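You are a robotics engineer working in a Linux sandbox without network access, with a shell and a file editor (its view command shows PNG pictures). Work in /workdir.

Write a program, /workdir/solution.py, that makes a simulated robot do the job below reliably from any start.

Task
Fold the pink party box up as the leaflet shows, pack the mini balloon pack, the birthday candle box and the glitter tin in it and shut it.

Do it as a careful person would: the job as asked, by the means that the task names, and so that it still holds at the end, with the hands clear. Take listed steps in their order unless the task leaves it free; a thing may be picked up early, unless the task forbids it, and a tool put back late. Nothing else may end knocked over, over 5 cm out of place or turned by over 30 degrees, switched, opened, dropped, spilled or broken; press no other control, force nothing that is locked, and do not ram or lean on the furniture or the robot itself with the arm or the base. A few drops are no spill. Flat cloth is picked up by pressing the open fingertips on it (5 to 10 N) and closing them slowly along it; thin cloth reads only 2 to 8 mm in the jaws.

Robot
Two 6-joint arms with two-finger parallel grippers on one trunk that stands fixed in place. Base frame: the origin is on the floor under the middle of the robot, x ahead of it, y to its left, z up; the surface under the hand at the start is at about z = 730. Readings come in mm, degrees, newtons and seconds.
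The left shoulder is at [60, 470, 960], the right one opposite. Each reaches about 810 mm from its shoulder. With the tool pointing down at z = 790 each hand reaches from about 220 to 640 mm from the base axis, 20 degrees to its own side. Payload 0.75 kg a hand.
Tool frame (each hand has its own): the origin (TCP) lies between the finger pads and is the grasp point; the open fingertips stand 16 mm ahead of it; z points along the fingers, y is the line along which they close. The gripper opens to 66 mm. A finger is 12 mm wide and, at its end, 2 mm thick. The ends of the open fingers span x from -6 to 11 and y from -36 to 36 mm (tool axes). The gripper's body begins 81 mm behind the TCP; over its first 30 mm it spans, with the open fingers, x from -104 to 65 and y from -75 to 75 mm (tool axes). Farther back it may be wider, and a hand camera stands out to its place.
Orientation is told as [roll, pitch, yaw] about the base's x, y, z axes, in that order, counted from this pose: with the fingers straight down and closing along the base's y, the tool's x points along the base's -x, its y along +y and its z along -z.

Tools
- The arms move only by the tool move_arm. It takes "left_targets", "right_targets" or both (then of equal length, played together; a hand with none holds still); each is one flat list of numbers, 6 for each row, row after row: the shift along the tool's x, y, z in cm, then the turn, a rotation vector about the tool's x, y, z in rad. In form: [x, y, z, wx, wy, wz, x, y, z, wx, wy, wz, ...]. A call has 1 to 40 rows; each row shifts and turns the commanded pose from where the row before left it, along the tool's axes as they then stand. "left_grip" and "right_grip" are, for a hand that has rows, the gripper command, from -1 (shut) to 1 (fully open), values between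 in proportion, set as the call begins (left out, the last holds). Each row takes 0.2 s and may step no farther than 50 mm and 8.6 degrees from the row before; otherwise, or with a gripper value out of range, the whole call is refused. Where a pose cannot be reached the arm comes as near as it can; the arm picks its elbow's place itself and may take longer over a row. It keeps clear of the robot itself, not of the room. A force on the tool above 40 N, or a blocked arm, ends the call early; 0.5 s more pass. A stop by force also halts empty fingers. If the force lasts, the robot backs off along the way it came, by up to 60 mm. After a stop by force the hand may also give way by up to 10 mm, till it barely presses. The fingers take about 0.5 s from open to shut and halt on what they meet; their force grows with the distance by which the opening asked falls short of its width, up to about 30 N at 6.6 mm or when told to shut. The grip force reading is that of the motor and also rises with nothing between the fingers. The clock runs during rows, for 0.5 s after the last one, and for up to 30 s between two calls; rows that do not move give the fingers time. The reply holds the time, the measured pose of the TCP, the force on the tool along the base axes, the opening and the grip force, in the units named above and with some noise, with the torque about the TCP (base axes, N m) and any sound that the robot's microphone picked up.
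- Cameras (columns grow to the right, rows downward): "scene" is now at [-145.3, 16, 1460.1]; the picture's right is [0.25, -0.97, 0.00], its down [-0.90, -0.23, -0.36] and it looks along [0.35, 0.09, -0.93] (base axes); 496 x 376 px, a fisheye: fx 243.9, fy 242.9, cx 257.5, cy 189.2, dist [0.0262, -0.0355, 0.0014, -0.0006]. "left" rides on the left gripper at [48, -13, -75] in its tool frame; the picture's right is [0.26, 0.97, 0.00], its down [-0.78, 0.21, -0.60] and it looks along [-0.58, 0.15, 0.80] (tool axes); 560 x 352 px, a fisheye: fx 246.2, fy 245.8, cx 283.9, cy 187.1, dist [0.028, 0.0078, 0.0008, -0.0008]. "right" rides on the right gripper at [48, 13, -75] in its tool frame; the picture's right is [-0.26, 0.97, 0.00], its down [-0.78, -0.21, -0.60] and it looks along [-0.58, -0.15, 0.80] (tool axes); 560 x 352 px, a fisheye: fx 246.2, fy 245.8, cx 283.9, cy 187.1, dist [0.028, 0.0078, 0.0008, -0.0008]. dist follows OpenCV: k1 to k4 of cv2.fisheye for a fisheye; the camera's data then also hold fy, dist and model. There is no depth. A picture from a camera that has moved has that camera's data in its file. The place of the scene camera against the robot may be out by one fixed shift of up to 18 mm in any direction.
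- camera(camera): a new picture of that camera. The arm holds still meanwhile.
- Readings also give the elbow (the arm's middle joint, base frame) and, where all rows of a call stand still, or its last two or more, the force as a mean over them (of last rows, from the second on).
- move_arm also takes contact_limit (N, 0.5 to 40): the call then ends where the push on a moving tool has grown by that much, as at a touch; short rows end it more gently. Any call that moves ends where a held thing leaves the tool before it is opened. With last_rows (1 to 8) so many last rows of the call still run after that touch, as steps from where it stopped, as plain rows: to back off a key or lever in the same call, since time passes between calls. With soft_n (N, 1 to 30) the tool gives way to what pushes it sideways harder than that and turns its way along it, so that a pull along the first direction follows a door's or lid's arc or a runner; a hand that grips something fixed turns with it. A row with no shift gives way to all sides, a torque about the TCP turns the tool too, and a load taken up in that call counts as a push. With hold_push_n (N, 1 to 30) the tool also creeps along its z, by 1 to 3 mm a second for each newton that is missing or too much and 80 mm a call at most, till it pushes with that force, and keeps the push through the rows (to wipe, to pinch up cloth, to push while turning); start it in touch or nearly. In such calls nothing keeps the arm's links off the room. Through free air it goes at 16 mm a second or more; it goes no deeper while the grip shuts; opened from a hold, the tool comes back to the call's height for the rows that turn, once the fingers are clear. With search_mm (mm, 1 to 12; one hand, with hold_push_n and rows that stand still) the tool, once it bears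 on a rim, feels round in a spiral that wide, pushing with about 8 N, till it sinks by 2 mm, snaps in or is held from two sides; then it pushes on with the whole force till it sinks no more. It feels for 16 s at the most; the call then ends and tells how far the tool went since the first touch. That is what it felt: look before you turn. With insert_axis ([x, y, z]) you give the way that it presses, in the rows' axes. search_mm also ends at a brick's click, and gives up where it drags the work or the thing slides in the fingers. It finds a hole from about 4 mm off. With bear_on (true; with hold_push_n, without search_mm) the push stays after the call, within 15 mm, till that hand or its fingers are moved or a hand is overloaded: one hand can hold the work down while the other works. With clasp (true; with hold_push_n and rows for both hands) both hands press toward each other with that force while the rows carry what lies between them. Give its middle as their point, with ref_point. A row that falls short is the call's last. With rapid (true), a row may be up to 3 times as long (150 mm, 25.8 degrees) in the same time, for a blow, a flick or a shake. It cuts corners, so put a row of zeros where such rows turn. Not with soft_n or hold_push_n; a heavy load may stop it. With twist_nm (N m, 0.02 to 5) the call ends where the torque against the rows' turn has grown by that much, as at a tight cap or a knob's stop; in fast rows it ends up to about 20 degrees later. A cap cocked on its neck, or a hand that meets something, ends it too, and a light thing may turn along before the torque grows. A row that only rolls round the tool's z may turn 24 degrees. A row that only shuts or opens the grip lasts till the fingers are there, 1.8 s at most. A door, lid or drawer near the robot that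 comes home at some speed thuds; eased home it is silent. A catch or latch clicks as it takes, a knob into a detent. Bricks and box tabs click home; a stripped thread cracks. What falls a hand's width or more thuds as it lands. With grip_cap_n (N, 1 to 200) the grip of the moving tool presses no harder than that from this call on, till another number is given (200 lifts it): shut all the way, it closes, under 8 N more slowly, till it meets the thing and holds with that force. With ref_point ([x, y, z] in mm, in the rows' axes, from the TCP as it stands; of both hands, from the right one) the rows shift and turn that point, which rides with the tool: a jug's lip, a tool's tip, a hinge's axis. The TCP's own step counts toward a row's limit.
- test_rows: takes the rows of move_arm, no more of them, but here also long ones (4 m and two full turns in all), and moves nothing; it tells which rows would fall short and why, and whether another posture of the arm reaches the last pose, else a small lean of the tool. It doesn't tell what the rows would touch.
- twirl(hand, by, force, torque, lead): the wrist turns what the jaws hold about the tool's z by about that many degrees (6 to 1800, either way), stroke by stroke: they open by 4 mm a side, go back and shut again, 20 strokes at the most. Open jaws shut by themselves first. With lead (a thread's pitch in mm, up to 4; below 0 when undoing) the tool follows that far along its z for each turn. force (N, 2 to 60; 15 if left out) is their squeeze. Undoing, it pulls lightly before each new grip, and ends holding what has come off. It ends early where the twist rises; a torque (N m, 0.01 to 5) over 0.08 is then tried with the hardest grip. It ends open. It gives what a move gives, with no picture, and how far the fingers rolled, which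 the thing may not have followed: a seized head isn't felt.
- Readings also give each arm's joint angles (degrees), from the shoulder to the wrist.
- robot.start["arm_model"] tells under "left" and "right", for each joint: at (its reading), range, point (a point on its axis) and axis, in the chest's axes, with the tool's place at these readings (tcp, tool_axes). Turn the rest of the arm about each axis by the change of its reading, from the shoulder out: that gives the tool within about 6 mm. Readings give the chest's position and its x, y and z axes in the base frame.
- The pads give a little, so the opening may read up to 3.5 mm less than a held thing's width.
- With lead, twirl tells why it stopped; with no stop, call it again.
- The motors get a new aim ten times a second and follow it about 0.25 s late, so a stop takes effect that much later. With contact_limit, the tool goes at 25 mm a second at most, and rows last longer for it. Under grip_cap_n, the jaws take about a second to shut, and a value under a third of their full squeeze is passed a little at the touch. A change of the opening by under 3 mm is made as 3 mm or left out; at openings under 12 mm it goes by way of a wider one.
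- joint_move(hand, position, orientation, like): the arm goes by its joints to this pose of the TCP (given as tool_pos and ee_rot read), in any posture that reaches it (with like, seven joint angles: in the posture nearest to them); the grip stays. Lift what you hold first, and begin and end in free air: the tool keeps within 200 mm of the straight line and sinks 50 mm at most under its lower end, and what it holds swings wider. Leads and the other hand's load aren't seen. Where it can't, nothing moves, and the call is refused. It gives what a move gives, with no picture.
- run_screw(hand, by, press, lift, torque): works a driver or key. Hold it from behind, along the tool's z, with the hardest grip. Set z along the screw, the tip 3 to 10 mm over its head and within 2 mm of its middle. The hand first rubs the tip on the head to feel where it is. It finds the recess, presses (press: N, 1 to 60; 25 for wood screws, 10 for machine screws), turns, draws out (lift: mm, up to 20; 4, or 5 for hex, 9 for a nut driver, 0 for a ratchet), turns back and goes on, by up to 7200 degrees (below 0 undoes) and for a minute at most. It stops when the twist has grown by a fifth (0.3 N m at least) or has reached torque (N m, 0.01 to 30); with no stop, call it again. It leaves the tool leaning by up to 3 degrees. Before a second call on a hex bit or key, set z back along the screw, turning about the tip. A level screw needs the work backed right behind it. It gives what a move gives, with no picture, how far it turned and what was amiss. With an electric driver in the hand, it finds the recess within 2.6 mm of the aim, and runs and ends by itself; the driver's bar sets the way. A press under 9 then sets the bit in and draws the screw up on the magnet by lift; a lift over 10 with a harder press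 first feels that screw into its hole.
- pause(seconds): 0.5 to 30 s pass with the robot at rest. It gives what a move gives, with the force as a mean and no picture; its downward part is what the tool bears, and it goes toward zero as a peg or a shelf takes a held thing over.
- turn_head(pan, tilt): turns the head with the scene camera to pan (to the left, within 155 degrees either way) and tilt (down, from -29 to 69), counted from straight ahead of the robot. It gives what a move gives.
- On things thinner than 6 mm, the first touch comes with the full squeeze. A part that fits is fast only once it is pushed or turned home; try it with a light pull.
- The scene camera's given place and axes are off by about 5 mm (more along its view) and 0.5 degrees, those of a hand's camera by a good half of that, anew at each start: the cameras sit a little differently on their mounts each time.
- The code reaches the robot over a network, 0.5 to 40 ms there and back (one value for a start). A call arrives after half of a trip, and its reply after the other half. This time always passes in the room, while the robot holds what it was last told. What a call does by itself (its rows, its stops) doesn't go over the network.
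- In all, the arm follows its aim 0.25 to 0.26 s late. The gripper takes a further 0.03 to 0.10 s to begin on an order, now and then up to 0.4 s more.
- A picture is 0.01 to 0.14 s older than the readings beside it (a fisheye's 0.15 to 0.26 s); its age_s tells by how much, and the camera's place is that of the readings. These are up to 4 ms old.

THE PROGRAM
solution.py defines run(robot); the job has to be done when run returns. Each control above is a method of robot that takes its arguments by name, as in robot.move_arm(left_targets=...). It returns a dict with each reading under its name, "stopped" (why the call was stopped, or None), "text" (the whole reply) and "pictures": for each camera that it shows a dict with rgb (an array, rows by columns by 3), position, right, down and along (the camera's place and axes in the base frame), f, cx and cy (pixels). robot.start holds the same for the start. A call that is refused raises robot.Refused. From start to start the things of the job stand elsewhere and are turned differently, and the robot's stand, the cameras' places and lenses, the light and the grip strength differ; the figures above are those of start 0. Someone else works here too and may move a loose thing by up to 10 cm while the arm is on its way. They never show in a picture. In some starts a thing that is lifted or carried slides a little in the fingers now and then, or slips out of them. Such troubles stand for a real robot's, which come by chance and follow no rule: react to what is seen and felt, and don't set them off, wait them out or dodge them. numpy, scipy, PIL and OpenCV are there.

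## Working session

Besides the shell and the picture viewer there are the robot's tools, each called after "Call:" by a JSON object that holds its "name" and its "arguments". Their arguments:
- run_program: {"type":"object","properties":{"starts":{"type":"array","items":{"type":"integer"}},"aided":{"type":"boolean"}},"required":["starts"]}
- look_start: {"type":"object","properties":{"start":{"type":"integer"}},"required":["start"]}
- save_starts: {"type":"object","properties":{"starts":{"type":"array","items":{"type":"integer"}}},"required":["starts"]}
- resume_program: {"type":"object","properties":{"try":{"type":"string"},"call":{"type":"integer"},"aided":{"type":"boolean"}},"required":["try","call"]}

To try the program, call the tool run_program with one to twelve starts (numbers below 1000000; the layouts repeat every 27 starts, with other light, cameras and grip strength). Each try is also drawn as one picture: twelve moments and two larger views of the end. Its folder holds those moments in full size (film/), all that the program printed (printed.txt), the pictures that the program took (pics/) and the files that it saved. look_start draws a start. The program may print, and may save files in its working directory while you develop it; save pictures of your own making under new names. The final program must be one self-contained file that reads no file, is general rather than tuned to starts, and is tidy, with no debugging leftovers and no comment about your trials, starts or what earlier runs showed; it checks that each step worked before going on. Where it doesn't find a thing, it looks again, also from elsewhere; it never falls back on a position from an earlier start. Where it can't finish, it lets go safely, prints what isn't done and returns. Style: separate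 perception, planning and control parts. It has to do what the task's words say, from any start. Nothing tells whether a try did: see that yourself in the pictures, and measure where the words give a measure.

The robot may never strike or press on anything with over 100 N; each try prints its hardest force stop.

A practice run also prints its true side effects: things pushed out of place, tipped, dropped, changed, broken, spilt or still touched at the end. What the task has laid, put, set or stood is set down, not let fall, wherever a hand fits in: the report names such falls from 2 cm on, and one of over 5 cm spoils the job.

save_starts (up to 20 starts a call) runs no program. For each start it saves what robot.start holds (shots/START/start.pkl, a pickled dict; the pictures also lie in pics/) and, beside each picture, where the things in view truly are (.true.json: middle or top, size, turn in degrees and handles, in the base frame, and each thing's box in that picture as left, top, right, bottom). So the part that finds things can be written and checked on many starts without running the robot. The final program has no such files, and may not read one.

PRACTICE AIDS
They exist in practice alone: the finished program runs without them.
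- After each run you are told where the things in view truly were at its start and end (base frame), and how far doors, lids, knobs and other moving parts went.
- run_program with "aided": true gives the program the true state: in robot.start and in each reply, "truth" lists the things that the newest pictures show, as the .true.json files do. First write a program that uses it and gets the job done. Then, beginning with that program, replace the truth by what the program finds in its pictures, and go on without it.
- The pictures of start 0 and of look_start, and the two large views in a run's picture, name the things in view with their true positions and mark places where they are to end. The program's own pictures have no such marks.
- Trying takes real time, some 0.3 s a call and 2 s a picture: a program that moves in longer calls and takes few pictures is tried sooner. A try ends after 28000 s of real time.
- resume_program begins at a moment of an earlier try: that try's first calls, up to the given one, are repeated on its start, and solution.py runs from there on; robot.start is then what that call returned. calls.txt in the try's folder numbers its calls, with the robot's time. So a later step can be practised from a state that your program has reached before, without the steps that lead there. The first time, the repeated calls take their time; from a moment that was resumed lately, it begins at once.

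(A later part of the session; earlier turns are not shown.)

```bash
cd /workdir && cat src/control.py src/plan.py
```

```text
from plan import *

# ---------------------------------------------------------------------------
# Control. A hand's pose is that of the point between the ends of its fingers.
# ---------------------------------------------------------------------------

TIP = pose([2.5, 0, 16])
OPENING = 66.0
SAG = np.array([0.15, 0.152, 0.135, 0.85, 0.85, 0.85])
DEAD_BAND = np.array([0.27, 0.0, 0.48, 0.18, 0.16, 0.38])
DEAD_BAND_BY_LOAD = np.array([0.0, 0.093, 0.0, 0.0, 0.0, 0.0])
PUSH_GAIN = 1.3
ROW_TIME = 0.2
ROW_LIMIT = (48.0, 8.4)
JOINT_STEP = 10.0
NOTHING = np.empty((0, 3))


def camera_mount(side):
    m = 1 if side == "left" else -1
    axes = np.array([[0.2560 * m, 0.9667, 0], [-0.7757, 0.2054 * m, -0.5968], [-0.5769, 0.1528 * m, 0.8024]])
    return pose([48, -13 * m, -75], Rotation.from_matrix(axes.T).as_matrix())


class Head:
    """Carries the scene camera. Its errors are a shift and a turn."""

    doubt = np.array([12.0] * 3 + [0.6] * 3)
    closeness = 0.3

    def __init__(self):
        self.errors = np.zeros(6)

    def camera_at(self, told, errors=None):
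        e = self.errors if errors is None else errors
        return told @ pose(e[:3], from_rotvec(e[3:]))


class Arm:
    """One arm: its calibration, its state and the rows that drive it."""

    doubt = np.array([0.7, 0.7, 0.7, 2.0, 2.0, 3.0, 6.0, 6.0, 4.0, 3.0, 3.0, 3.0, 0.35, 0.35, 0.35])
    closeness = 1.0

    def __init__(self, start, side):
        self.side = side
        self.chain = Chain(start, side)
        self.mount = camera_mount(side)
        self.errors = np.zeros(15)
        self.joints = self.chain.home.copy()
        self.carried = NOTHING
        self.read(start)
        self.resync()

    def hand_at(self, q, errors=None):
        """True hand pose for joint readings. Errors: joint zeros, shoulder shift, camera shift and turn."""
        e = self.errors if errors is None else errors
        return pose(e[6:9]) @ self.chain.forward(q + e[:6]) @ TIP

    def camera_at(self, q, errors=None):
        e = self.errors if errors is None else errors
        mount = pose(e[9:12], from_rotvec(e[12:15])) @ pose(rotation=self.mount[:3, :3])
        return self.hand_at(q, e) @ inverse(TIP) @ pose(self.mount[:3, 3]) @ mount

    def joints_for(self, hand, seed=None):
        """Joint readings for a hand pose, next to the seed if one is given; None if out of reach."""
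        tool = pose(-self.errors[6:9]) @ hand @ inverse(TIP)
        q = self.chain.posture(tool) if seed is None else self.chain.solve(tool, seed + self.errors[:6])
        if q is None or not self.chain.within(q - self.errors[:6]):
            return None
        return q - self.errors[:6]

    @property
    def hand(self):
        return self.hand_at(self.joints)

    @property
    def goal(self):
        return self.hand_at(self.aim)

    def read(self, reply):
        s = self.side
        self.reading = pose(reply[s + "_tool_pos"], from_rpy(reply[s + "_ee_rot"]))
        rough = np.array(reply[s + "_joint angles"], float)[JOINTS]
        fine = self.chain.solve(self.reading, rough)
        self.joints = rough if fine is None or np.abs(fine - rough).max() > 1 else fine
        self.gap = reply[s + "_finger_gap"]
        self.force = np.array(reply.get(s + "_mean force", reply[s + "_contact_force"]), float)

    def resync(self):
        """The robot has set its command so that the arm stays; how exactly is not known."""
        self.command = self.chain.forward(self.joints - SAG * self.chain.load(self.joints))
        self.command_known = False
        self.aim = self.joints.copy()
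        self.lead = np.zeros(6)
        self.trim = np.zeros(6)
        self.push, self.push_point = np.zeros(3), np.zeros(3)

    def rest_on(self, finger):
        """Takes the pose that the hand has got to as its aim, bearing on one fingertip. Returns pose and tip."""
        self.aim, self.trim[:] = self.joints.copy(), 0
        self.push_point = np.array([1.2, finger * self.gap / 2, 0])
        return self.hand, apply(self.hand, self.push_point)

    def command_for(self, q):
        """The commanded pose that takes the joints on to q, given their sag and their friction."""
        self.lead = np.clip(self.lead + (q - self.aim) / 0.15, -1, 1)
        self.aim = q
        weight, load = self.chain.load(q), self.chain.load(q, -PUSH_GAIN * self.push, apply(TIP, self.push_point))
        if self.push[2] < -4:
            self.lead[1] = np.sign(weight - load)[1]
        band = DEAD_BAND + DEAD_BAND_BY_LOAD * np.abs(weight)
        return self.chain.forward(q + self.trim - SAG * load + band * self.lead)

    def row_to(self, command):
        step = inverse(self.command) @ command
        self.command = command
        return [*(step[:3, 3] / 10), *np.radians(to_rotvec(step[:3, :3]))]


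class Body:
    """Both arms, moved by hand poses in the base frame."""

    def __init__(self, robot):
        self.robot = robot
        self.left, self.right = Arm(robot.start, "left"), Arm(robot.start, "right")
        self.heard = ""
        self.box = None

    def take(self, reply):
        self.left.read(reply)
        self.right.read(reply)
        self.heard += str(reply.get("heard", ""))
        return reply

    def wake(self, arm):
        """Makes the commanded pose known; the hand has to be in free air."""
        q = arm.joints
        command = arm.chain.forward(q - SAG * arm.chain.load(q))
        self.take(self.robot.joint_move(hand=arm.side, position=command[:3, 3].tolist(),
                                        orientation=to_rpy(command[:3, :3]).tolist()))
        arm.resync()
        arm.command, arm.command_known, arm.aim = command, True, q

    def other(self, arm):
        return self.right if arm is self.left else self.left

    def play(self, arm, path, gap=None, still=0, partner=None, **options):
        """Runs through joint positions while the other hand goes to `partner`."""
        paths, other = {arm: list(path)}, self.other(arm)
        if partner is not None:
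            paths[other] = [other.joints_for(blend(other.goal, partner, (i + 1) / len(path)), other.aim)
                            for i in range(len(path))]
        rows = {mover: [] for mover in paths}
        for i in range(len(path) + still):
            ends = {mover: (mover.command, mover.command_for(qs[min(i, len(qs) - 1)])) for mover, qs in paths.items()}
            parts = 1 + int(max((np.array(gap_between(*pair)) / ROW_LIMIT).max() for pair in ends.values()))
            for mover, pair in ends.items():
                rows[mover] += [mover.row_to(blend(*pair, (part + 1) / parts)) for part in range(parts)]
        call = dict(options)
        if gap is not None:
            call[arm.side + "_grip"] = float(np.clip(2 * gap / OPENING - 1, -1, 1))
        for first in range(0, len(rows[arm]), 40):
            for mover in rows:
                call[mover.side + "_targets"] = np.ravel(rows[mover][first:first + 40]).tolist()
            reply = self.take(self.robot.move_arm(**call))
            if not reply["stopped"] and "out of reach" not in reply["text"]:
                continue
            kept = other.aim, other.push
            arm.resync()
            other.resync()
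            if "left the tool" not in (reply["stopped"] or ""):
                raise Trouble((reply["stopped"] or f"the {arm.side} arm fell short").split(";")[0])
            if partner is None and kept[1].any():
                other.push = kept[1]
                self.play(other, [kept[0]])
            reached = np.abs(np.array(path) - arm.joints).max(1).argmin()
            return self.play(arm, path[reached:], gap, still, partner, **options)

    @staticmethod
    def line(arm, *poses, speed=110, spin=30):
        """Joint positions along straight lines through the poses."""
        path, here = [arm.aim], arm.goal
        for target in poses:
            distance, angle = gap_between(here, target)
            rows = max(1, int(np.ceil(max(distance / speed, angle / spin) / ROW_TIME)))
            while True:
                part = [path[-1]]
                for row in range(1, rows + 1):
                    part.append(arm.joints_for(blend(here, target, row / rows), part[-1]))
                    if part[-1] is None:
                        raise Trouble(f"the {arm.side} arm does not reach {np.round(target[:3, 3])}")
                if np.abs(np.diff(part, axis=0)).max() < JOINT_STEP or rows > 60:
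                    break
                rows += 1 + rows // 2
            path += part[1:]
            here = target
        return path[1:]

    def move(self, arm, poses, speed=110, spin=30, **options):
        self.play(arm, self.line(arm, *poses, speed=speed, spin=spin), **options)

    def swing(self, arm, target, gap=None, **options):
        """To a pose by the joints, round what stands in the way."""
        if not arm.command_known:
            self.wake(arm)
        end = arm.joints_for(target)
        if end is None:
            raise Trouble(f"the {arm.side} arm does not reach {np.round(target[:3, 3])}")
        path = [arm.aim]
        for stop in free_way(arm, self.other(arm), self.box, end, max(arm.gap, gap or 0)):
            probe = [arm.chain.forward(q) for q in np.linspace(path[-1], stop, 11)]
            distance, angle = 10 * np.max([gap_between(a, b) for a, b in zip(probe, probe[1:])], axis=0)
            rows = int(np.ceil(max(distance / 35, angle / 6.8, np.abs(stop - path[-1]).max() / 8, 1)))
            path += list(np.linspace(path[-1], stop, rows + 1)[1:])
        arm.trim[:] = 0
        self.play(arm, path[1:], gap=gap, **options)

    def grip(self, arm, gap, still=2, **options):
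        self.play(arm, [arm.aim], gap=gap, still=still, **options)

    def glide(self, arm, target, away=9 * Z, **options):
        """Comes to a pose exactly: no joint turns back on the last stretch, and the error on the way is taken up."""
        end = arm.joints_for(target, arm.aim)
        near = None if end is None else arm.joints_for(pose(away) @ target, end)
        if near is None:
            raise Trouble(f"the {arm.side} arm does not reach {np.round(target[:3, 3])}")
        step = np.where(near < end, -1, 1) * np.maximum(np.abs(near - end), 0.4)
        self.play(arm, self.line(arm, arm.hand_at(end + 2.5 * step)) + [end + 1.7 * step, end + step], **options)
        arm.trim += np.clip(arm.aim - arm.joints, -1, 1)
        self.play(arm, [end + step / 2, end], **options)

    def lower(self, arm, target, **options):
        """Comes straight down to a pose, and takes up what the arm stays too high."""
        self.move(arm, [target], **options)
        short = (arm.hand - target)[2, 3]
        if short > 2:
            self.move(arm, [raised(target, 1 - min(short, 7))], **options)

    def press(self, arm, contact, force):
        """Comes down on a surface and bears on it."""
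        self.glide(arm, contact)
        arm.push, arm.push_point = -min(force, 12) * Z, np.zeros(3)
        self.play(arm, [arm.aim])
        arm.push = -force * Z
        self.move(arm, [raised(contact, (arm.hand - contact)[2, 3])])

    def let_up(self, arm, poses, **options):
        """Stops pushing and moves on."""
        arm.push = np.zeros(3)
        self.move(arm, poses, **options)

    def wait(self, seconds):
        self.take(self.robot.pause(seconds=seconds))

    def arm_at(self, side):
        return self.left if side == LEFT else self.right

    def let_go(self, arm, gap=44, distance=70):
        here = arm.goal
        self.let_up(arm, [here, here, backed(here, distance)], gap=gap, grip_cap_n=200)

    def release(self, arm):
        """Takes away a hand that bears on something."""
        self.let_up(arm, [backed(arm.hand, 12), backed(arm.hand, 90)])

    def park(self, arm, **options):
        self.swing(arm, hand_pose(PARKING[arm.side], -Z, -X), **options)
from room import *

# ---------------------------------------------------------------------------
# Planning: hand poses for the moves that fold the box
# ---------------------------------------------------------------------------


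PARKING = {"left": (330, 400, 1010), "right": (330, -150, 1000)}


def hand_pose(point, pointing, camera):
    """The fingers point along `pointing`; the small camera is on the side of `camera`."""
    z = unit(pointing)
    y = unit(np.cross(z, camera))
    return pose(point, np.column_stack([np.cross(y, z), y, z]))


def slant(side, outward, ahead=0.0):
    """Downward; the wrist stands out to one side of the box and towards its lid by these angles."""
    return -unit([np.tan(np.radians(ahead)), side * np.tan(np.radians(outward)), 1])


def pitched(x, angle, height=0.0):
    """The blank raised, with its lid end turned up about the line across it at x."""
    return pose(height * Z) @ hinge([x, 0, 0], Y, -angle)


def drag_stance(box):
    """Both fingertips on the blank's floor, at the end of it where the hand has more room."""
    return max((box.frame @ hand_pose([x, 0, CARD + 1], -Z, -X) for x in (35, -30)),
               key=lambda hand: min(40, room_left(apply(hand, PALM))))


def lever_stance(box):
    """One fingertip inside the front wall's crease, the other beyond its edge: the pose, the first one's inset, the span.

    A flat wall is taken at its thumb notch, which leaves the jaws more room."""
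    panel, angle = PANELS["front wall"], np.radians(box.angles["front wall"])
    length, aside = (47.0, -1.2) if angle < 0.15 else (panel.length, 30.0)
    reach, height = length * np.cos(angle), length * np.sin(angle)
    inset = np.clip(61 - reach, 6, 16)
    pivot = panel.crease - panel.out * inset + aside * Y + CARD / 2 * Z
    hand = box.frame @ pose(pivot, turn(panel.axis, -2.65)) @ hand_pose(panel.out * 65.3 / 2, -Z, Y)
    return hand, inset, inset + reach - 0.09 * height


def wall_grip(box, angle):
    """The front wall pinched from its edge, as it stands at that angle."""
    return box.folded({"front wall": angle}).frames()["front wall"] @ hand_pose([-72.5, 30, CARD / 2], X, Y)


def flap_grip(box, side, y):
    """A flat side flap pinched from its end, with the fingertips that far from the box's middle."""
    return box.frames()[SIDE_NAME[side] + " outer wall"] @ hand_pose([-5, side * y, CARD / 2], -side * Y, -X)


def back_grip(box):
    """The back wall pinched from its left upper corner."""
    return box.frames()["back wall"] @ hand_pose([96.5, 71, CARD / 2], turn(Z, -41) @ -Y, X)


def hold_down(box, side):
    """Both fingertips on a flat outer wall."""
    return box.frame @ hand_pose([0, side * 118, CARD + 1], slant(side, 22), side * Y)


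# The hand's slant (outward, ahead) and its turn about itself at the start, the middle and the end of an ear's way.
EAR_STANCE = {
    (LEFT, "back"): ((39, 41, 41), (5, -13, -20), (113, 158, 142)),
    (LEFT, "front"): ((32, 26, 26), (1, 2, 4), (82, 56, 50)),
    (RIGHT, "back"): ((29, 31, 30), (-1, -15, -20), (104, 133, 135)),
    (RIGHT, "front"): ((17, 18, 32), (-7, -9, 8), (76, 38, 26)),
}
EAR_GAP = {"back": 36.0, "front": 26.0}


def ear_push(box, side, end, angle, away=0.0):
    """The ear stands between the fingers, and the outer one's tip pushes it near its lower edge."""
    name, sign = f"{SIDE_NAME[side]} {end} ear", 1 if end == "back" else -1
    outward, ahead, spin = (np.interp(angle, [0, 72, 144], knots) for knots in EAR_STANCE[side, end])
    wall = np.interp(angle, [0, 100], [box.angles[end + " wall"], 90])
    axes, ear = box.frame[:3, :3], box.folded({name: angle, end + " wall": wall}).frames()[name]
    reach = np.interp(angle, [0, 80, 144], [37, 31, 38])
    tip = hand_pose(apply(ear, [sign * 65.5, side * (80 + reach), 0]),
                    axes @ slant(side, outward, ahead), axes @ turn(Z, side * spin) @ X)
    finger = np.array([1, sign * side, 1])
    depth = apply(inverse(ear) @ tip, FINGER[FINGER[:, 2] == 0] * finger)[:, 2].max()
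    return pose(-(depth + away) * ear[:3, 2]) @ tip @ pose([0, -finger[1] * EAR_GAP[end] / 2, 0])


def side_wall(box, side, outer, top, inner):
    """The inner wall's frame with the three creases of that side at these angles."""
    name = SIDE_NAME[side]
    angles = {name + " outer wall": outer, name + " wall top": top, name + " inner wall": inner}
    return box.folded(angles).frames()[name + " inner wall"]


def side_grip(box, side, outer, top):
    """The inner wall pinched from its edge."""
    return side_wall(box, side, outer, top, 0) @ hand_pose([-14, side * 177, CARD / 2], -side * Y, X)


def astride(box, side, tip, gap, lean):
    """The jaws close across a side of the box; `tip` is the end of the finger that is nearer to the box's middle."""
    hand = hand_pose((0, 0, 0), box.frame[:3, :3] @ slant(side, lean), box.frame[:3, 0])
    return pose(tip + gap / 2 * hand[:3, 1] * np.sign(hand[:3, 1] @ box.frame[:3, 1] * side)) @ hand


def flap_sweep(box, side, gap):
    """The inner finger comes down outside a raised side flap and, well below its edge, pushes it over the ears."""
    edge = apply(inverse(box.frame) @ box.frames()[SIDE_NAME[side] + " inner wall"], [0, side * 199, 0])
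    out, low = max(side * edge[1], 130) + 24, np.clip(edge[2] - 18, 45, 63)
    stations = ((out, edge[2] + 30), (out, low), (out - 40, low), (75, 63), (44, 63))
    return [astride(box, side, apply(box.frame, [-14, side * y, z]), gap, 0) for y, z in stations]


def roll_push(box, side, angles, reach, gap, lean=0.0):
    """The inner finger bears with its tip on the inner wall, that far from its crease."""
    return astride(box, side, apply(side_wall(box, side, *angles), [-14, side * (145 + reach), -1]), gap, lean)


def flap_watch(box, side):
    """The hand stands over a side flap that is to be rolled."""
    return box.frame @ hand_pose([-14, side * 150, 130], -Z, X)


def wall_squeeze(box, side, height, gap, lean):
    """The jaws astride a side wall, the outer fingertip against it at that height."""
    return astride(box, side, apply(box.frame, [-14, side * 84.8, height]), -gap, lean)


def ridge_hold(box, side, lean=18):
    """Both fingertips on top of a finished side wall."""
    return box.frame @ hand_pose([-10, side * 80, 60], slant(side, lean), side * Y)


def ear_draw(box, side, part):
    """The fingers lie across the top edges of both ears and have drawn them that part of the way: pose and gap."""
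    name = SIDE_NAME[side]
    goal = {"front wall": 94, "back wall": 95.5, name + " front ear": 104, name + " back ear": 104}
    frames = box.folded({crease: box.angles[crease] + part * (goal[crease] - box.angles[crease]) for crease in goal}).frames()
    a, b = (apply(frames[f"{name} {end} ear"], [sign * 95.5, side * 116.6, CARD / 2])
            for end, sign in (("front", -1), ("back", 1)))
    hand = hand_pose((a + b) / 2, box.frame[:3, :3] @ slant(side, 48), side * box.frame[:3, 1])
    return hand @ pose([-8, 0, 9]), np.linalg.norm(a - b) - 8


def wall_pinch(box, side):
    """A finished side wall between the jaws."""
    return box.frame @ hand_pose([-24, side * 80, 30], -Z, X)


def goods_grip(frame, pitch):
    """A thing taken by its long sides. Its frame lies under its middle, with x along its length."""
    return frame @ hand_pose([-1, 0, 5.5], slant(LEFT, 0, -pitch), X)


def lid_flap(name, side):
    """For a flap of the lid: the way along its crease to the end where the hand is, and a point on that crease."""
    if name == "tuck flap":
        return side * Y, PANELS[name].crease + side * 48 * Y
    return X, PANELS[name].crease + 174 * X


def corner_grip(box, name, side, angle, slope=30, camera=1):
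    """A flap of the lid pinched from its corner."""
    along, point = lid_flap(name, side)
    out, a = PANELS[name].out, np.radians(slope)
    grip = hand_pose(point + 28 * out, -along * np.cos(a) - out * np.sin(a), camera * out)
    return box.folded({name: angle}).frames()[name] @ grip


def crimp_grip(box, name, side, angle, gap, slope=62, camera=1):
    """The jaws astride a crease of the lid: one finger behind the lid, the other with its tip on the flap."""
    along, point = lid_flap(name, side)
    out, a, frames = PANELS[name].out, np.radians(slope), box.folded({name: angle}).frames()
    tip = apply(inverse(frames["lid"]) @ frames[name], point - 20 * along + 34 * out - 3.5 * Z)
    return frames["lid"] @ hand_pose(tip - gap / 2 * Z, -along * np.cos(a) - out * np.sin(a), -camera * along)


TUCKED = 121.0


def lid_span(box, lid, tuck):
    """Where one fingertip bears on the lid and the other on the tuck flap."""
    frames = box.folded({"lid": lid, "tuck flap": tuck}).frames()
    return apply(frames["lid"], [170, 22, -0.5]), apply(frames["tuck flap"], [232, 22, -0.5])


def lid_hand(box, lid, tuck, gap, finger):
    """The jaws astride the tuck flap's crease, with the back finger (1) on the lid or the front one (-1) on the flap."""
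    level = unit(np.subtract(*lid_span(box, np.clip(lid, 20, 58), TUCKED)))
    left, tip = box.frame[:3, 1], lid_span(box, lid, tuck)[finger < 0]
    return hand_pose(tip - finger * level * gap / 2, turn(level, -8) @ np.cross(left, level), -left)


def viewpoint(target, bearing, tilt, spin, distance):
    """The hand's camera is that far from the target; the fingers lean by `tilt` and point towards `bearing`."""
    axes = turn(turn(Z, bearing) @ -Y, tilt) @ turn(Z, spin) @ FINGERS_DOWN
    return pose(target - axes @ (distance * unit([-0.27, 0, 1]) + [45, 0, -91]), axes)


# Hand poses from which the blank's pictures tell an arm's errors apart best.
CALIBRATION_POSES = {
    "left": [viewpoint([400, 230, TABLE], *stance) for stance in (
        (-30, 20, -90, 200), (-45, 20, -120, 200), (60, 45, 135, 240), (75, 35, -120, 200),
        (-180, 35, -45, 200), (60, 50, 15, 240), (-15, 30, 45, 200), (-75, 40, 150, 200))],
    "right": [viewpoint([370, 150, TABLE], *stance) for stance in (
        (60, 40, -75, 240), (30, 25, 15, 200), (120, 55, -30, 280), (120, 45, 45, 240),
        (30, 25, -180, 200), (105, 35, -165, 200), (75, 40, 105, 240), (75, 55, -90, 240))],
}
SURVEY_STANCE = {"left": (-50, 25, 50, 330), "right": (60, 25, -60, 330)}
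SEARCH_POSES = [viewpoint([x, y, TABLE], 45, 10, 0, 300) for x, y in ((310, -130), (450, -180), (450, -30), (330, 60))]


def survey_pose(arm, box):
    """The hand's camera looks at the box, or as near to it as the arm reaches."""
    middle = np.array([340, 110, TABLE + 30])
    target = np.clip(box.frame[:3, 3], middle - [10, 30, 0], middle + [60, 80, 0])
    hands = [viewpoint(point, *SURVEY_STANCE[arm.side]) for point in np.linspace(target, middle, 5)]
    return next((hand for hand in hands if arm.joints_for(backed(hand, -10)) is not None), hands[-1])


def plan_grasp(arm, name, frame, spot):
    """The hand's poses for taking a thing and for setting it down, with the arm as little stretched as may be."""
    choices = []
    for pitch in (18, 22, 26, 30, 34):
        place = goods_grip(spot, pitch)
        end = arm.joints_for(place)
        for spin in np.arange(0, 360, 20) if name == "glitter tin" else (0, 180, -8, 8, 172, 188):
            pick = goods_grip(frame @ pose(rotation=turn(Z, spin)), pitch)
            q = arm.joints_for(pick)
            if q is None or end is None or arm.joints_for(raised(pick, 80), q) is None:
                continue
            crooked = 0 if name == "glitter tin" else abs(wrap(spin, 180))
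            tight = max(0, 10 - room_left(apply(pick, PALM)))
            cost = pitch + crooked + 3 * tight + 2 * max(0, 42 - q[2]) + (abs(q[5] - end[5]) + 2 * abs(q[5] - arm.aim[5])) / 60
            choices.append((cost, pick, place))
    if not choices:
        raise Trouble(f"the {name} is out of reach")
    return min(choices, key=lambda choice: choice[0])[1:]
```

```bash
cd /workdir && cat src/watch.py src/room.py src/box.py src/kinematics.py
```

```text
from control import *
from sight import *

# ---------------------------------------------------------------------------
# Looking: takes the pictures and keeps track of where things are
# ---------------------------------------------------------------------------

HEAD_POSES = ((10, 54), (30, 62), (-5, 62))
TABLE_MIDDLE = (350, 200, 0)
GOODS_MIDDLE = np.array([410, -120, TABLE + 25])
GOODS_LEVELS = (TABLE + 9, TABLE)


class Lookout(Body):

    def __init__(self, robot):
        super().__init__(robot)
        self.head = Head()
        self.box = Box(*TABLE_MIDDLE)

    def view(self, arm=None):
        """A picture from a hand's camera, or else from the scene camera."""
        name = arm.side if arm else "scene"
        if arm:
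            self.wait(0.5)
        picture = self.robot.camera(camera=name)["pictures"][name]
        if arm:
            return View(picture, arm, arm.joints.copy())
        axes = np.array([picture["right"], picture["down"], picture["along"]]).T
        return View(picture, self.head, pose(picture["position"], Rotation.from_matrix(axes).as_matrix()))

    def look(self, *arms, expected=(), lifted=False):
        """Sees where the box is now. `expected` tells how far the creases that were worked on should be folded."""
        views = [self.view()] + [self.view(arm) for arm in arms]
        self.box = track(views, self.box.folded(dict(expected)), list(expected), lifted)
        if not lifted and not shows(views, self.box):
            raise Trouble("the box is not where it was")

    def find_box(self):
        """Looks all over the table for the box, if need be with the head turned. Returns the picture that shows it."""
        for pan, tilt in HEAD_POSES:
            self.take(self.robot.turn_head(pan=pan, tilt=tilt))
            scene = self.view()
            box = search_table(scene, Box(*TABLE_MIDDLE, self.box.angles), 220, range(-72, 73, 4))
            box = fit_outline([scene], box, doubt_of(box, 10), (30, 20, 12, 8))[0]
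            if shows([scene], box):
                self.box = box
                return scene
        raise Trouble("the box is not to be seen")

    def survey(self, creases):
        """Finds the box anew and looks from three sides how far these creases are folded."""
        views = [self.find_box()]
        if creases:
            for arm in (self.left, self.right):
                self.swing(arm, survey_pose(arm, self.box), gap=OPENING)
                views.append(self.view(arm))
                self.park(arm)
        for _ in range(2):
            self.box = track(views, self.box, creases)

    def calibrate(self):
        """Pictures of the flat blank from many sides tell how far hands and cameras are from where they are read."""
        self.find_box()
        self.park(self.right, gap=OPENING)
        for _ in range(3):
            before, views = self.box.place, []
            for arm in (self.left, self.right):
                for hand in CALIBRATION_POSES[arm.side]:
                    self.swing(arm, hand, gap=OPENING)
                    views.append(self.view(arm))
                self.park(arm)
            views.append(self.find_box())
            if np.abs(self.box.place - before).max() < 5:
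                break
        carriers = [self.left, self.right, self.head]
        self.box = fit_outline(views, self.box, doubt_of(self.box, 30), (45, 35, 25, 15, 8, 5, 4, 3), carriers)[0]
        if sum(blur(view, self.box) > 0.8 for view in views) > 3:
            for carrier in carriers:
                carrier.errors[:] = 0
            raise Trouble("the cameras do not agree on the blank")

    def locate(self, name, views, near, reach, levels=GOODS_LEVELS):
        top = spot_goods(views, name, near, reach)
        return None if top is None else fit_goods(views, name, top, levels)

    def find(self, name):
        """The frame under one of the goods; the right hand looks from several places if the scene camera fails."""
        frame = self.locate(name, [self.view()], GOODS_MIDDLE, 260)
        for hand in SEARCH_POSES:
            if frame is None:
                self.swing(self.right, hand, gap=OPENING)
                frame = self.locate(name, [self.view(), self.view(self.right)], GOODS_MIDDLE, 320)
        if frame is None:
            raise Trouble(f"the {name} is not to be seen")
        return frame
from kinematics import *
from box import *

# ---------------------------------------------------------------------------
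# Planning: room for the arms
# ---------------------------------------------------------------------------


def lofted(sections, spacing):
    """Points on the skin of a body given by its cross sections (z, x from, x to, y from, y to)."""
    points = []
    for a, b in zip(sections, sections[1:]):
        for z, x0, x1, y0, y1 in np.linspace(a, b, int(abs(a[0] - b[0]) / spacing) + 2):
            xs, ys = (np.linspace(lo, hi, int((hi - lo) / spacing) + 2) for lo, hi in ((x0, x1), (y0, y1)))
            points += [(x, y, z) for x in xs for y in ys if x in (x0, x1) or y in (y0, y1)]
    return np.array(points)


FINGER = lofted([(0, -3.5, 6, 0, 2), (-20, -11, 11, 1.7, 10), (-60, -26, 22, 5, 24), (-88, -31, 25, 6, 28)], 10)
PALM = np.vstack([lofted(part, 14) for part in (
    [(-88, -24, 15, -76, 76), (-116, -24, 15, -76, 76)],
    [(-95, 15, 63, -25, 25), (-118, 15, 63, -25, 25)],
    [(-110, -40, 25, -20, 20), (-160, -40, 25, -25, 25), (-245, -32, 32, -32, 32)],
    [(-113, -105, -75, -24, 24), (-145, -120, -40, -24, 24), (-163, -100, -40, -24, 24)])])


def hand_points(gap):
    finger = FINGER + [0, gap / 2, 0]
    return np.vstack([finger, finger * [1, -1, 1], PALM])


def arm_points(arm, q, gap):
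    """Points on the hand, on what it carries and on the forearm."""
    joints = arm.chain.links(q)[1]
    forearm = np.linspace(joints[4], joints[2], 12)[:, None] + 32 * np.vstack([np.eye(3), -np.eye(3)])
    return np.vstack([apply(arm.hand_at(q), np.vstack([hand_points(gap), arm.carried])), forearm.reshape(-1, 3)])


def box_points(box):
    return np.vstack([apply(frame, PANELS[name].grid) for name, frame in box.frames().items()])


def room_left(points):
    """How far points stay from the table, the robot's own platform, the leaflet, the goods and the shelf."""
    x, y, h = points[:, 0], points[:, 1], points[:, 2] - TABLE

    def outside(*distances):
        return (np.linalg.norm(np.maximum(distances, 0), axis=0) + np.minimum(np.max(distances, axis=0), 0)).min()
    return min(h.min(), outside(x - 177, h - 107), outside(490 + 0.3 * h - x, 350 - y, h - 230),
               outside(y - 8, h - 26), outside(560 - x, y + 330))


def detours(arm, end):
    """Ways to `end` as lists of joint positions, the shorter ones first."""
    def beside(q, shift, back):
        return arm.joints_for(pose(shift) @ backed(arm.hand_at(q), back), q)

    yield [end]
    shifts = [(height * Z, back) for height, back in ((60, 0), (0, 60), (60, 60), (130, 0), (130, 60))]
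    shifts += [(70 * Z + 90 * turn(Z, a) @ X, 0) for a in (180, 225, 135, 270, 90)] + [(200 * Z, 0), (70 * Z - 160 * X, 0)]
    for shift, back in shifts:
        first, middle, last = (beside(q, shift, back) for q in np.linspace(arm.aim, end, 3))
        ways = [first, end], [last, end], [beside(arm.aim, shift[2] * Z, back), last, end], [first, middle, end]
        yield from (way for way in ways if all(q is not None for q in way))


def free_way(arm, other, box, end, gap, margin=24.0):
    """Joint positions to pass on the way to `end`: the first way that keeps clear, or else the clearest."""
    things = cKDTree(box_points(box))
    neighbour = cKDTree(arm_points(other, other.aim, other.gap))

    def clearances(q):
        points = arm_points(arm, q, gap)
        return np.array([things.query(points, distance_upper_bound=60)[0].min(), room_left(points) + 4,
                         neighbour.query(points, distance_upper_bound=80)[0].min() - 15])
    ends = [(arm.hand_at(q), clearances(q) - 3) for q in (arm.aim, end)]

    def spare(q):
        """Near the start and the end of the way the arm need not be much clearer than it is there."""
        needs = [clear + 0.15 * gap_between(hand, arm.hand_at(q))[0] for hand, clear in ends]
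        return (clearances(q) - np.minimum(np.minimum(*needs), margin)).min()

    best = -np.inf, [end]
    for way in detours(arm, end):
        least = np.inf
        for a, b in zip([arm.aim] + way, way):
            for q in np.linspace(a, b, int((np.abs(b - a) / [2, 2, 2, 5, 4, 8]).max()) + 3)[1:]:
                if least > best[0]:
                    least = min(least, spare(q))
        if least >= 0:
            return way
        if least > best[0]:
            best = least, way
    if best[0] < 6 - margin:
        raise Trouble(f"the {arm.side} arm has no free way")
    return best[1]


def way_out(arm, other, box):
    """How near the other arm a hand comes as it backs out of the box, and the pose at which it is out."""
    things, neighbour = cKDTree(box_points(box)), cKDTree(arm_points(other, other.joints, other.gap))
    hand, q, nearest = arm.hand, arm.joints, np.inf
    for distance in range(0, 120, 10):
        q = arm.joints_for(backed(arm.hand, distance), q)
        if q is None:
            break
        hand, points = arm.hand_at(q), arm_points(arm, q, arm.gap)
        nearest = min(nearest, neighbour.query(points)[0].min())
        if things.query(points)[0].min() > 25 and hand[2, 3] > TABLE + 50:
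            break
    return nearest, hand
from geom import *

# ---------------------------------------------------------------------------
# The box. Its frame lies on the table under the middle of the floor, with x
# towards the lid. Outlines and creases are those of the flat blank.
# ---------------------------------------------------------------------------

TABLE = 730.0
CARD = 3.0
LEFT, RIGHT = 1, -1
SIDE_NAME = {LEFT: "left", RIGHT: "right"}


class Panel:
    """A piece of card. `crease` is a point of its crease, `out` points from there across the panel."""

    def __init__(self, parent, crease, out, outline):
        self.parent = parent
        self.crease = np.array([*crease, CARD / 2])
        self.out = np.array([*out, 0.0])
        self.axis = np.cross(self.out, Z)
        self.outline = np.array(outline, float)
        self.length = ((self.outline - self.crease[:2]) @ self.out[:2]).max()
        low, high = self.outline.min(0), self.outline.max(0)
        xs, ys = (np.linspace(a, b, int((b - a) / 6) + 2) for a, b in zip(low, high))
        grid = np.array([(x, y, CARD / 2) for x in xs for y in ys])
        self.grid = grid[self.covers(grid, -1.5)]

    def covers(self, points, margin=0.0):
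        """Which points of the flat blank's plane lie on this panel."""
        contour = self.outline.astype(np.float32)
        return np.array([cv2.pointPolygonTest(contour, (float(x), float(y)), True) > margin for x, y in points[:, :2]])


def both_halves(half):
    return half + [(x, -y) for x, y in reversed(half) if y]


def cut_panels():
    panels = {
        "floor": Panel(None, (0, 0), (1, 0), both_halves([(-51.5, 83.3), (51.5, 83.3)])),
        "front wall": Panel("floor", (-51.5, 0), (-1, 0), both_halves(
            [(-98, 0), (-101, 7), (-107.3, 10), (-107.3, 80), (-51.5, 80)])),
        "back wall": Panel("floor", (51.5, 0), (1, 0), both_halves([(51.5, 80), (106.4, 80)])),
        "lid": Panel("back wall", (106.4, 0), (1, 0), both_halves([(106.4, 72), (206.2, 72)])),
        "tuck flap": Panel("lid", (206.2, 0), (1, 0), both_halves(
            [(206.2, 67.7), (235, 67.7), (243, 66), (249.4, 61.8), (253.7, 55.3), (255.2, 47.7)])),
    }
    ear = [(54.5, 80), (54.5, 127.7), (89.5, 127.7), (104.5, 100), (104.5, 80)]
    for m, side in SIDE_NAME.items():
        for name, parent, y, outline in (
                ("front ear", "front wall", 80, [(-x, y) for x, y in ear]),
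                ("back ear", "back wall", 80, ear),
                ("outer wall", "floor", 83.3, [(-53, 83.3), (-53, 138.3), (53, 138.3), (53, 83.3)]),
                ("wall top", side + " outer wall", 138.3, [(-49.3, 138.3), (-49.3, 145), (49.3, 145), (49.3, 138.3)]),
                ("inner wall", side + " wall top", 145, [(-49.3, 145), (-46.3, 197), (46.3, 197), (49.3, 145)]),
                ("lid wing", "lid", 72, [(107.5, 72), (112.5, 85), (122.7, 98.5), (135, 108.2), (152, 118.3), (184, 118.3), (199, 72)])):
            panels[f"{side} {name}"] = Panel(parent, (0, m * y), (0, m), [(x, m * y) for x, y in outline])
        panels[side + " wall top"].length += panels[side + " inner wall"].length
    return panels


PANELS = cut_panels()


class Box:
    """Where the box stands and how far each crease is folded."""

    def __init__(self, x, y, yaw, angles=None, tilt=np.eye(4)):
        self.place = np.array([x, y, yaw], float)
        self.tilt = tilt
        self.angles = {name: 0.0 for name in PANELS if name != "floor"}
        self.angles.update(angles or {})

    @property
    def frame(self):
        return pose([*self.place[:2], TABLE], turn(Z, self.place[2])) @ self.tilt

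    def folded(self, changes):
        return Box(*self.place, {**self.angles, **changes}, self.tilt)

    def frames(self):
        """For each panel, the pose that takes points of the flat blank to the room."""
        frames = {"floor": self.frame}
        for name, angle in self.angles.items():
            panel = PANELS[name]
            frames[name] = frames[panel.parent] @ hinge(panel.crease, panel.axis, angle)
        return frames


# The goods in the order of packing: length, width and height.
GOODS = {"balloon pack": (72.0, 56.0, 16.0), "candle box": (68.0, 40.0, 16.0), "glitter tin": (44.0, 44.0, 17.0)}
from geom import *

# ---------------------------------------------------------------------------
# Arm model
# ---------------------------------------------------------------------------

JOINTS = [0, 1, 3, 4, 5, 6]
LINK_MASS = (0.8, 0.32, 0.41, 0.12, 0.75)


class Chain:
    """The joints of one arm as the motors know them."""

    def __init__(self, start, side):
        model = start["arm_model"][side]
        chest = np.array(start["chest position"], float) * Z
        self.home = np.array(model["at"], float)[JOINTS]
        self.limits = np.array(model["range"], float)[JOINTS]
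        self.points = np.array(model["point"], float)[JOINTS] + chest
        self.axes = unit(np.array(model["axis"], float)[JOINTS])
        axes = Rotation.from_matrix(np.array(model["tool_axes"]).T).as_matrix()
        self.tool = pose(np.array(model["tcp"]) + chest, axes)
        self.cross = np.array([np.cross(np.eye(3), a) for a in self.axes])
        self.cross2 = self.cross @ self.cross

    def links(self, q):
        """Tool pose, joint points and joint axes."""
        a = np.radians(q - self.home)[:, None, None]
        turns = np.eye(3) + np.sin(a) * self.cross + (1 - np.cos(a)) * self.cross2
        r, t = np.eye(3), np.zeros(3)
        points, axes = np.empty((6, 3)), np.empty((6, 3))
        for i in range(6):
            points[i], axes[i] = r @ self.points[i] + t, r @ self.axes[i]
            r = r @ turns[i]
            t = points[i] - r @ self.points[i]
        return pose(t, r) @ self.tool, points, axes

    def forward(self, q):
        return self.links(q)[0]

    def solve(self, target, q):
        """Joint angles near q for a tool pose, or None."""
        q = np.array(q, float)
        for _ in range(30):
            tool, points, axes = self.links(q)
            shift = target[:3, 3] - tool[:3, 3]
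            spin = to_rotvec(target[:3, :3] @ tool[:3, :3].T)
            if np.abs(shift).max() < 0.01 and np.abs(spin).max() < 0.005:
                return q
            jacobian = np.vstack([np.radians(np.cross(axes, tool[:3, 3] - points).T), axes.T])
            step = np.linalg.solve(jacobian.T @ jacobian + 1e-6 * np.eye(6), jacobian.T @ np.r_[shift, spin])
            q += step * min(1.0, 25.0 / np.abs(step).max())
        return None

    def posture(self, target):
        """Joint angles for a tool pose with the elbow up and the wrist bent forward, or None."""
        wrist = apply(target, apply(inverse(self.tool), self.points[4])) - self.points[1]
        swing = np.degrees(np.arctan2(wrist[1], wrist[0])) * self.axes[0, 2]
        home = self.points[4] - self.points[1]
        q = self.home.copy()
        q[0] += swing - np.degrees(np.arctan2(home[1], home[0])) * self.axes[0, 2]
        q[1:5] = 30, 90, 0, 60
        q[5] += wrap(to_rotvec(self.forward(q)[:3, :3].T @ target[:3, :3])[2])
        q = self.solve(target, q)
        if q is None:
            return None
        if wrap(q[4]) < 0:
            q[3:] = q[3] + 180, -q[4], q[5] + 180
        return wrap(q)

    def within(self, q, margin=2.0):
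        return bool((q > self.limits[:, 0] + margin).all() and (q < self.limits[:, 1] - margin).all())

    def load(self, q, force=(0, 0, 0), point=(0, 0, 0)):
        """Torque about each joint (N m) of the arm's weight and of a force on a point of the tool."""
        tool, p, axes = self.links(q)
        centres = [(p[1] + p[2]) / 2, (p[2] + p[3]) / 2, (p[3] + p[4]) / 2,
                   p[4] + 45 * tool[:3, 2], apply(tool, [-10, 0, -100])]
        torque = (np.cross(apply(tool, point) - p, force) * axes).sum(1)
        for link, (mass, centre) in enumerate(zip(LINK_MASS, centres), 1):
            lever = centre - p[:link + 1]
            torque[:link + 1] += 9.81 * mass * (lever[:, 0] * axes[:link + 1, 1] - lever[:, 1] * axes[:link + 1, 0])
        return torque / 1000
```

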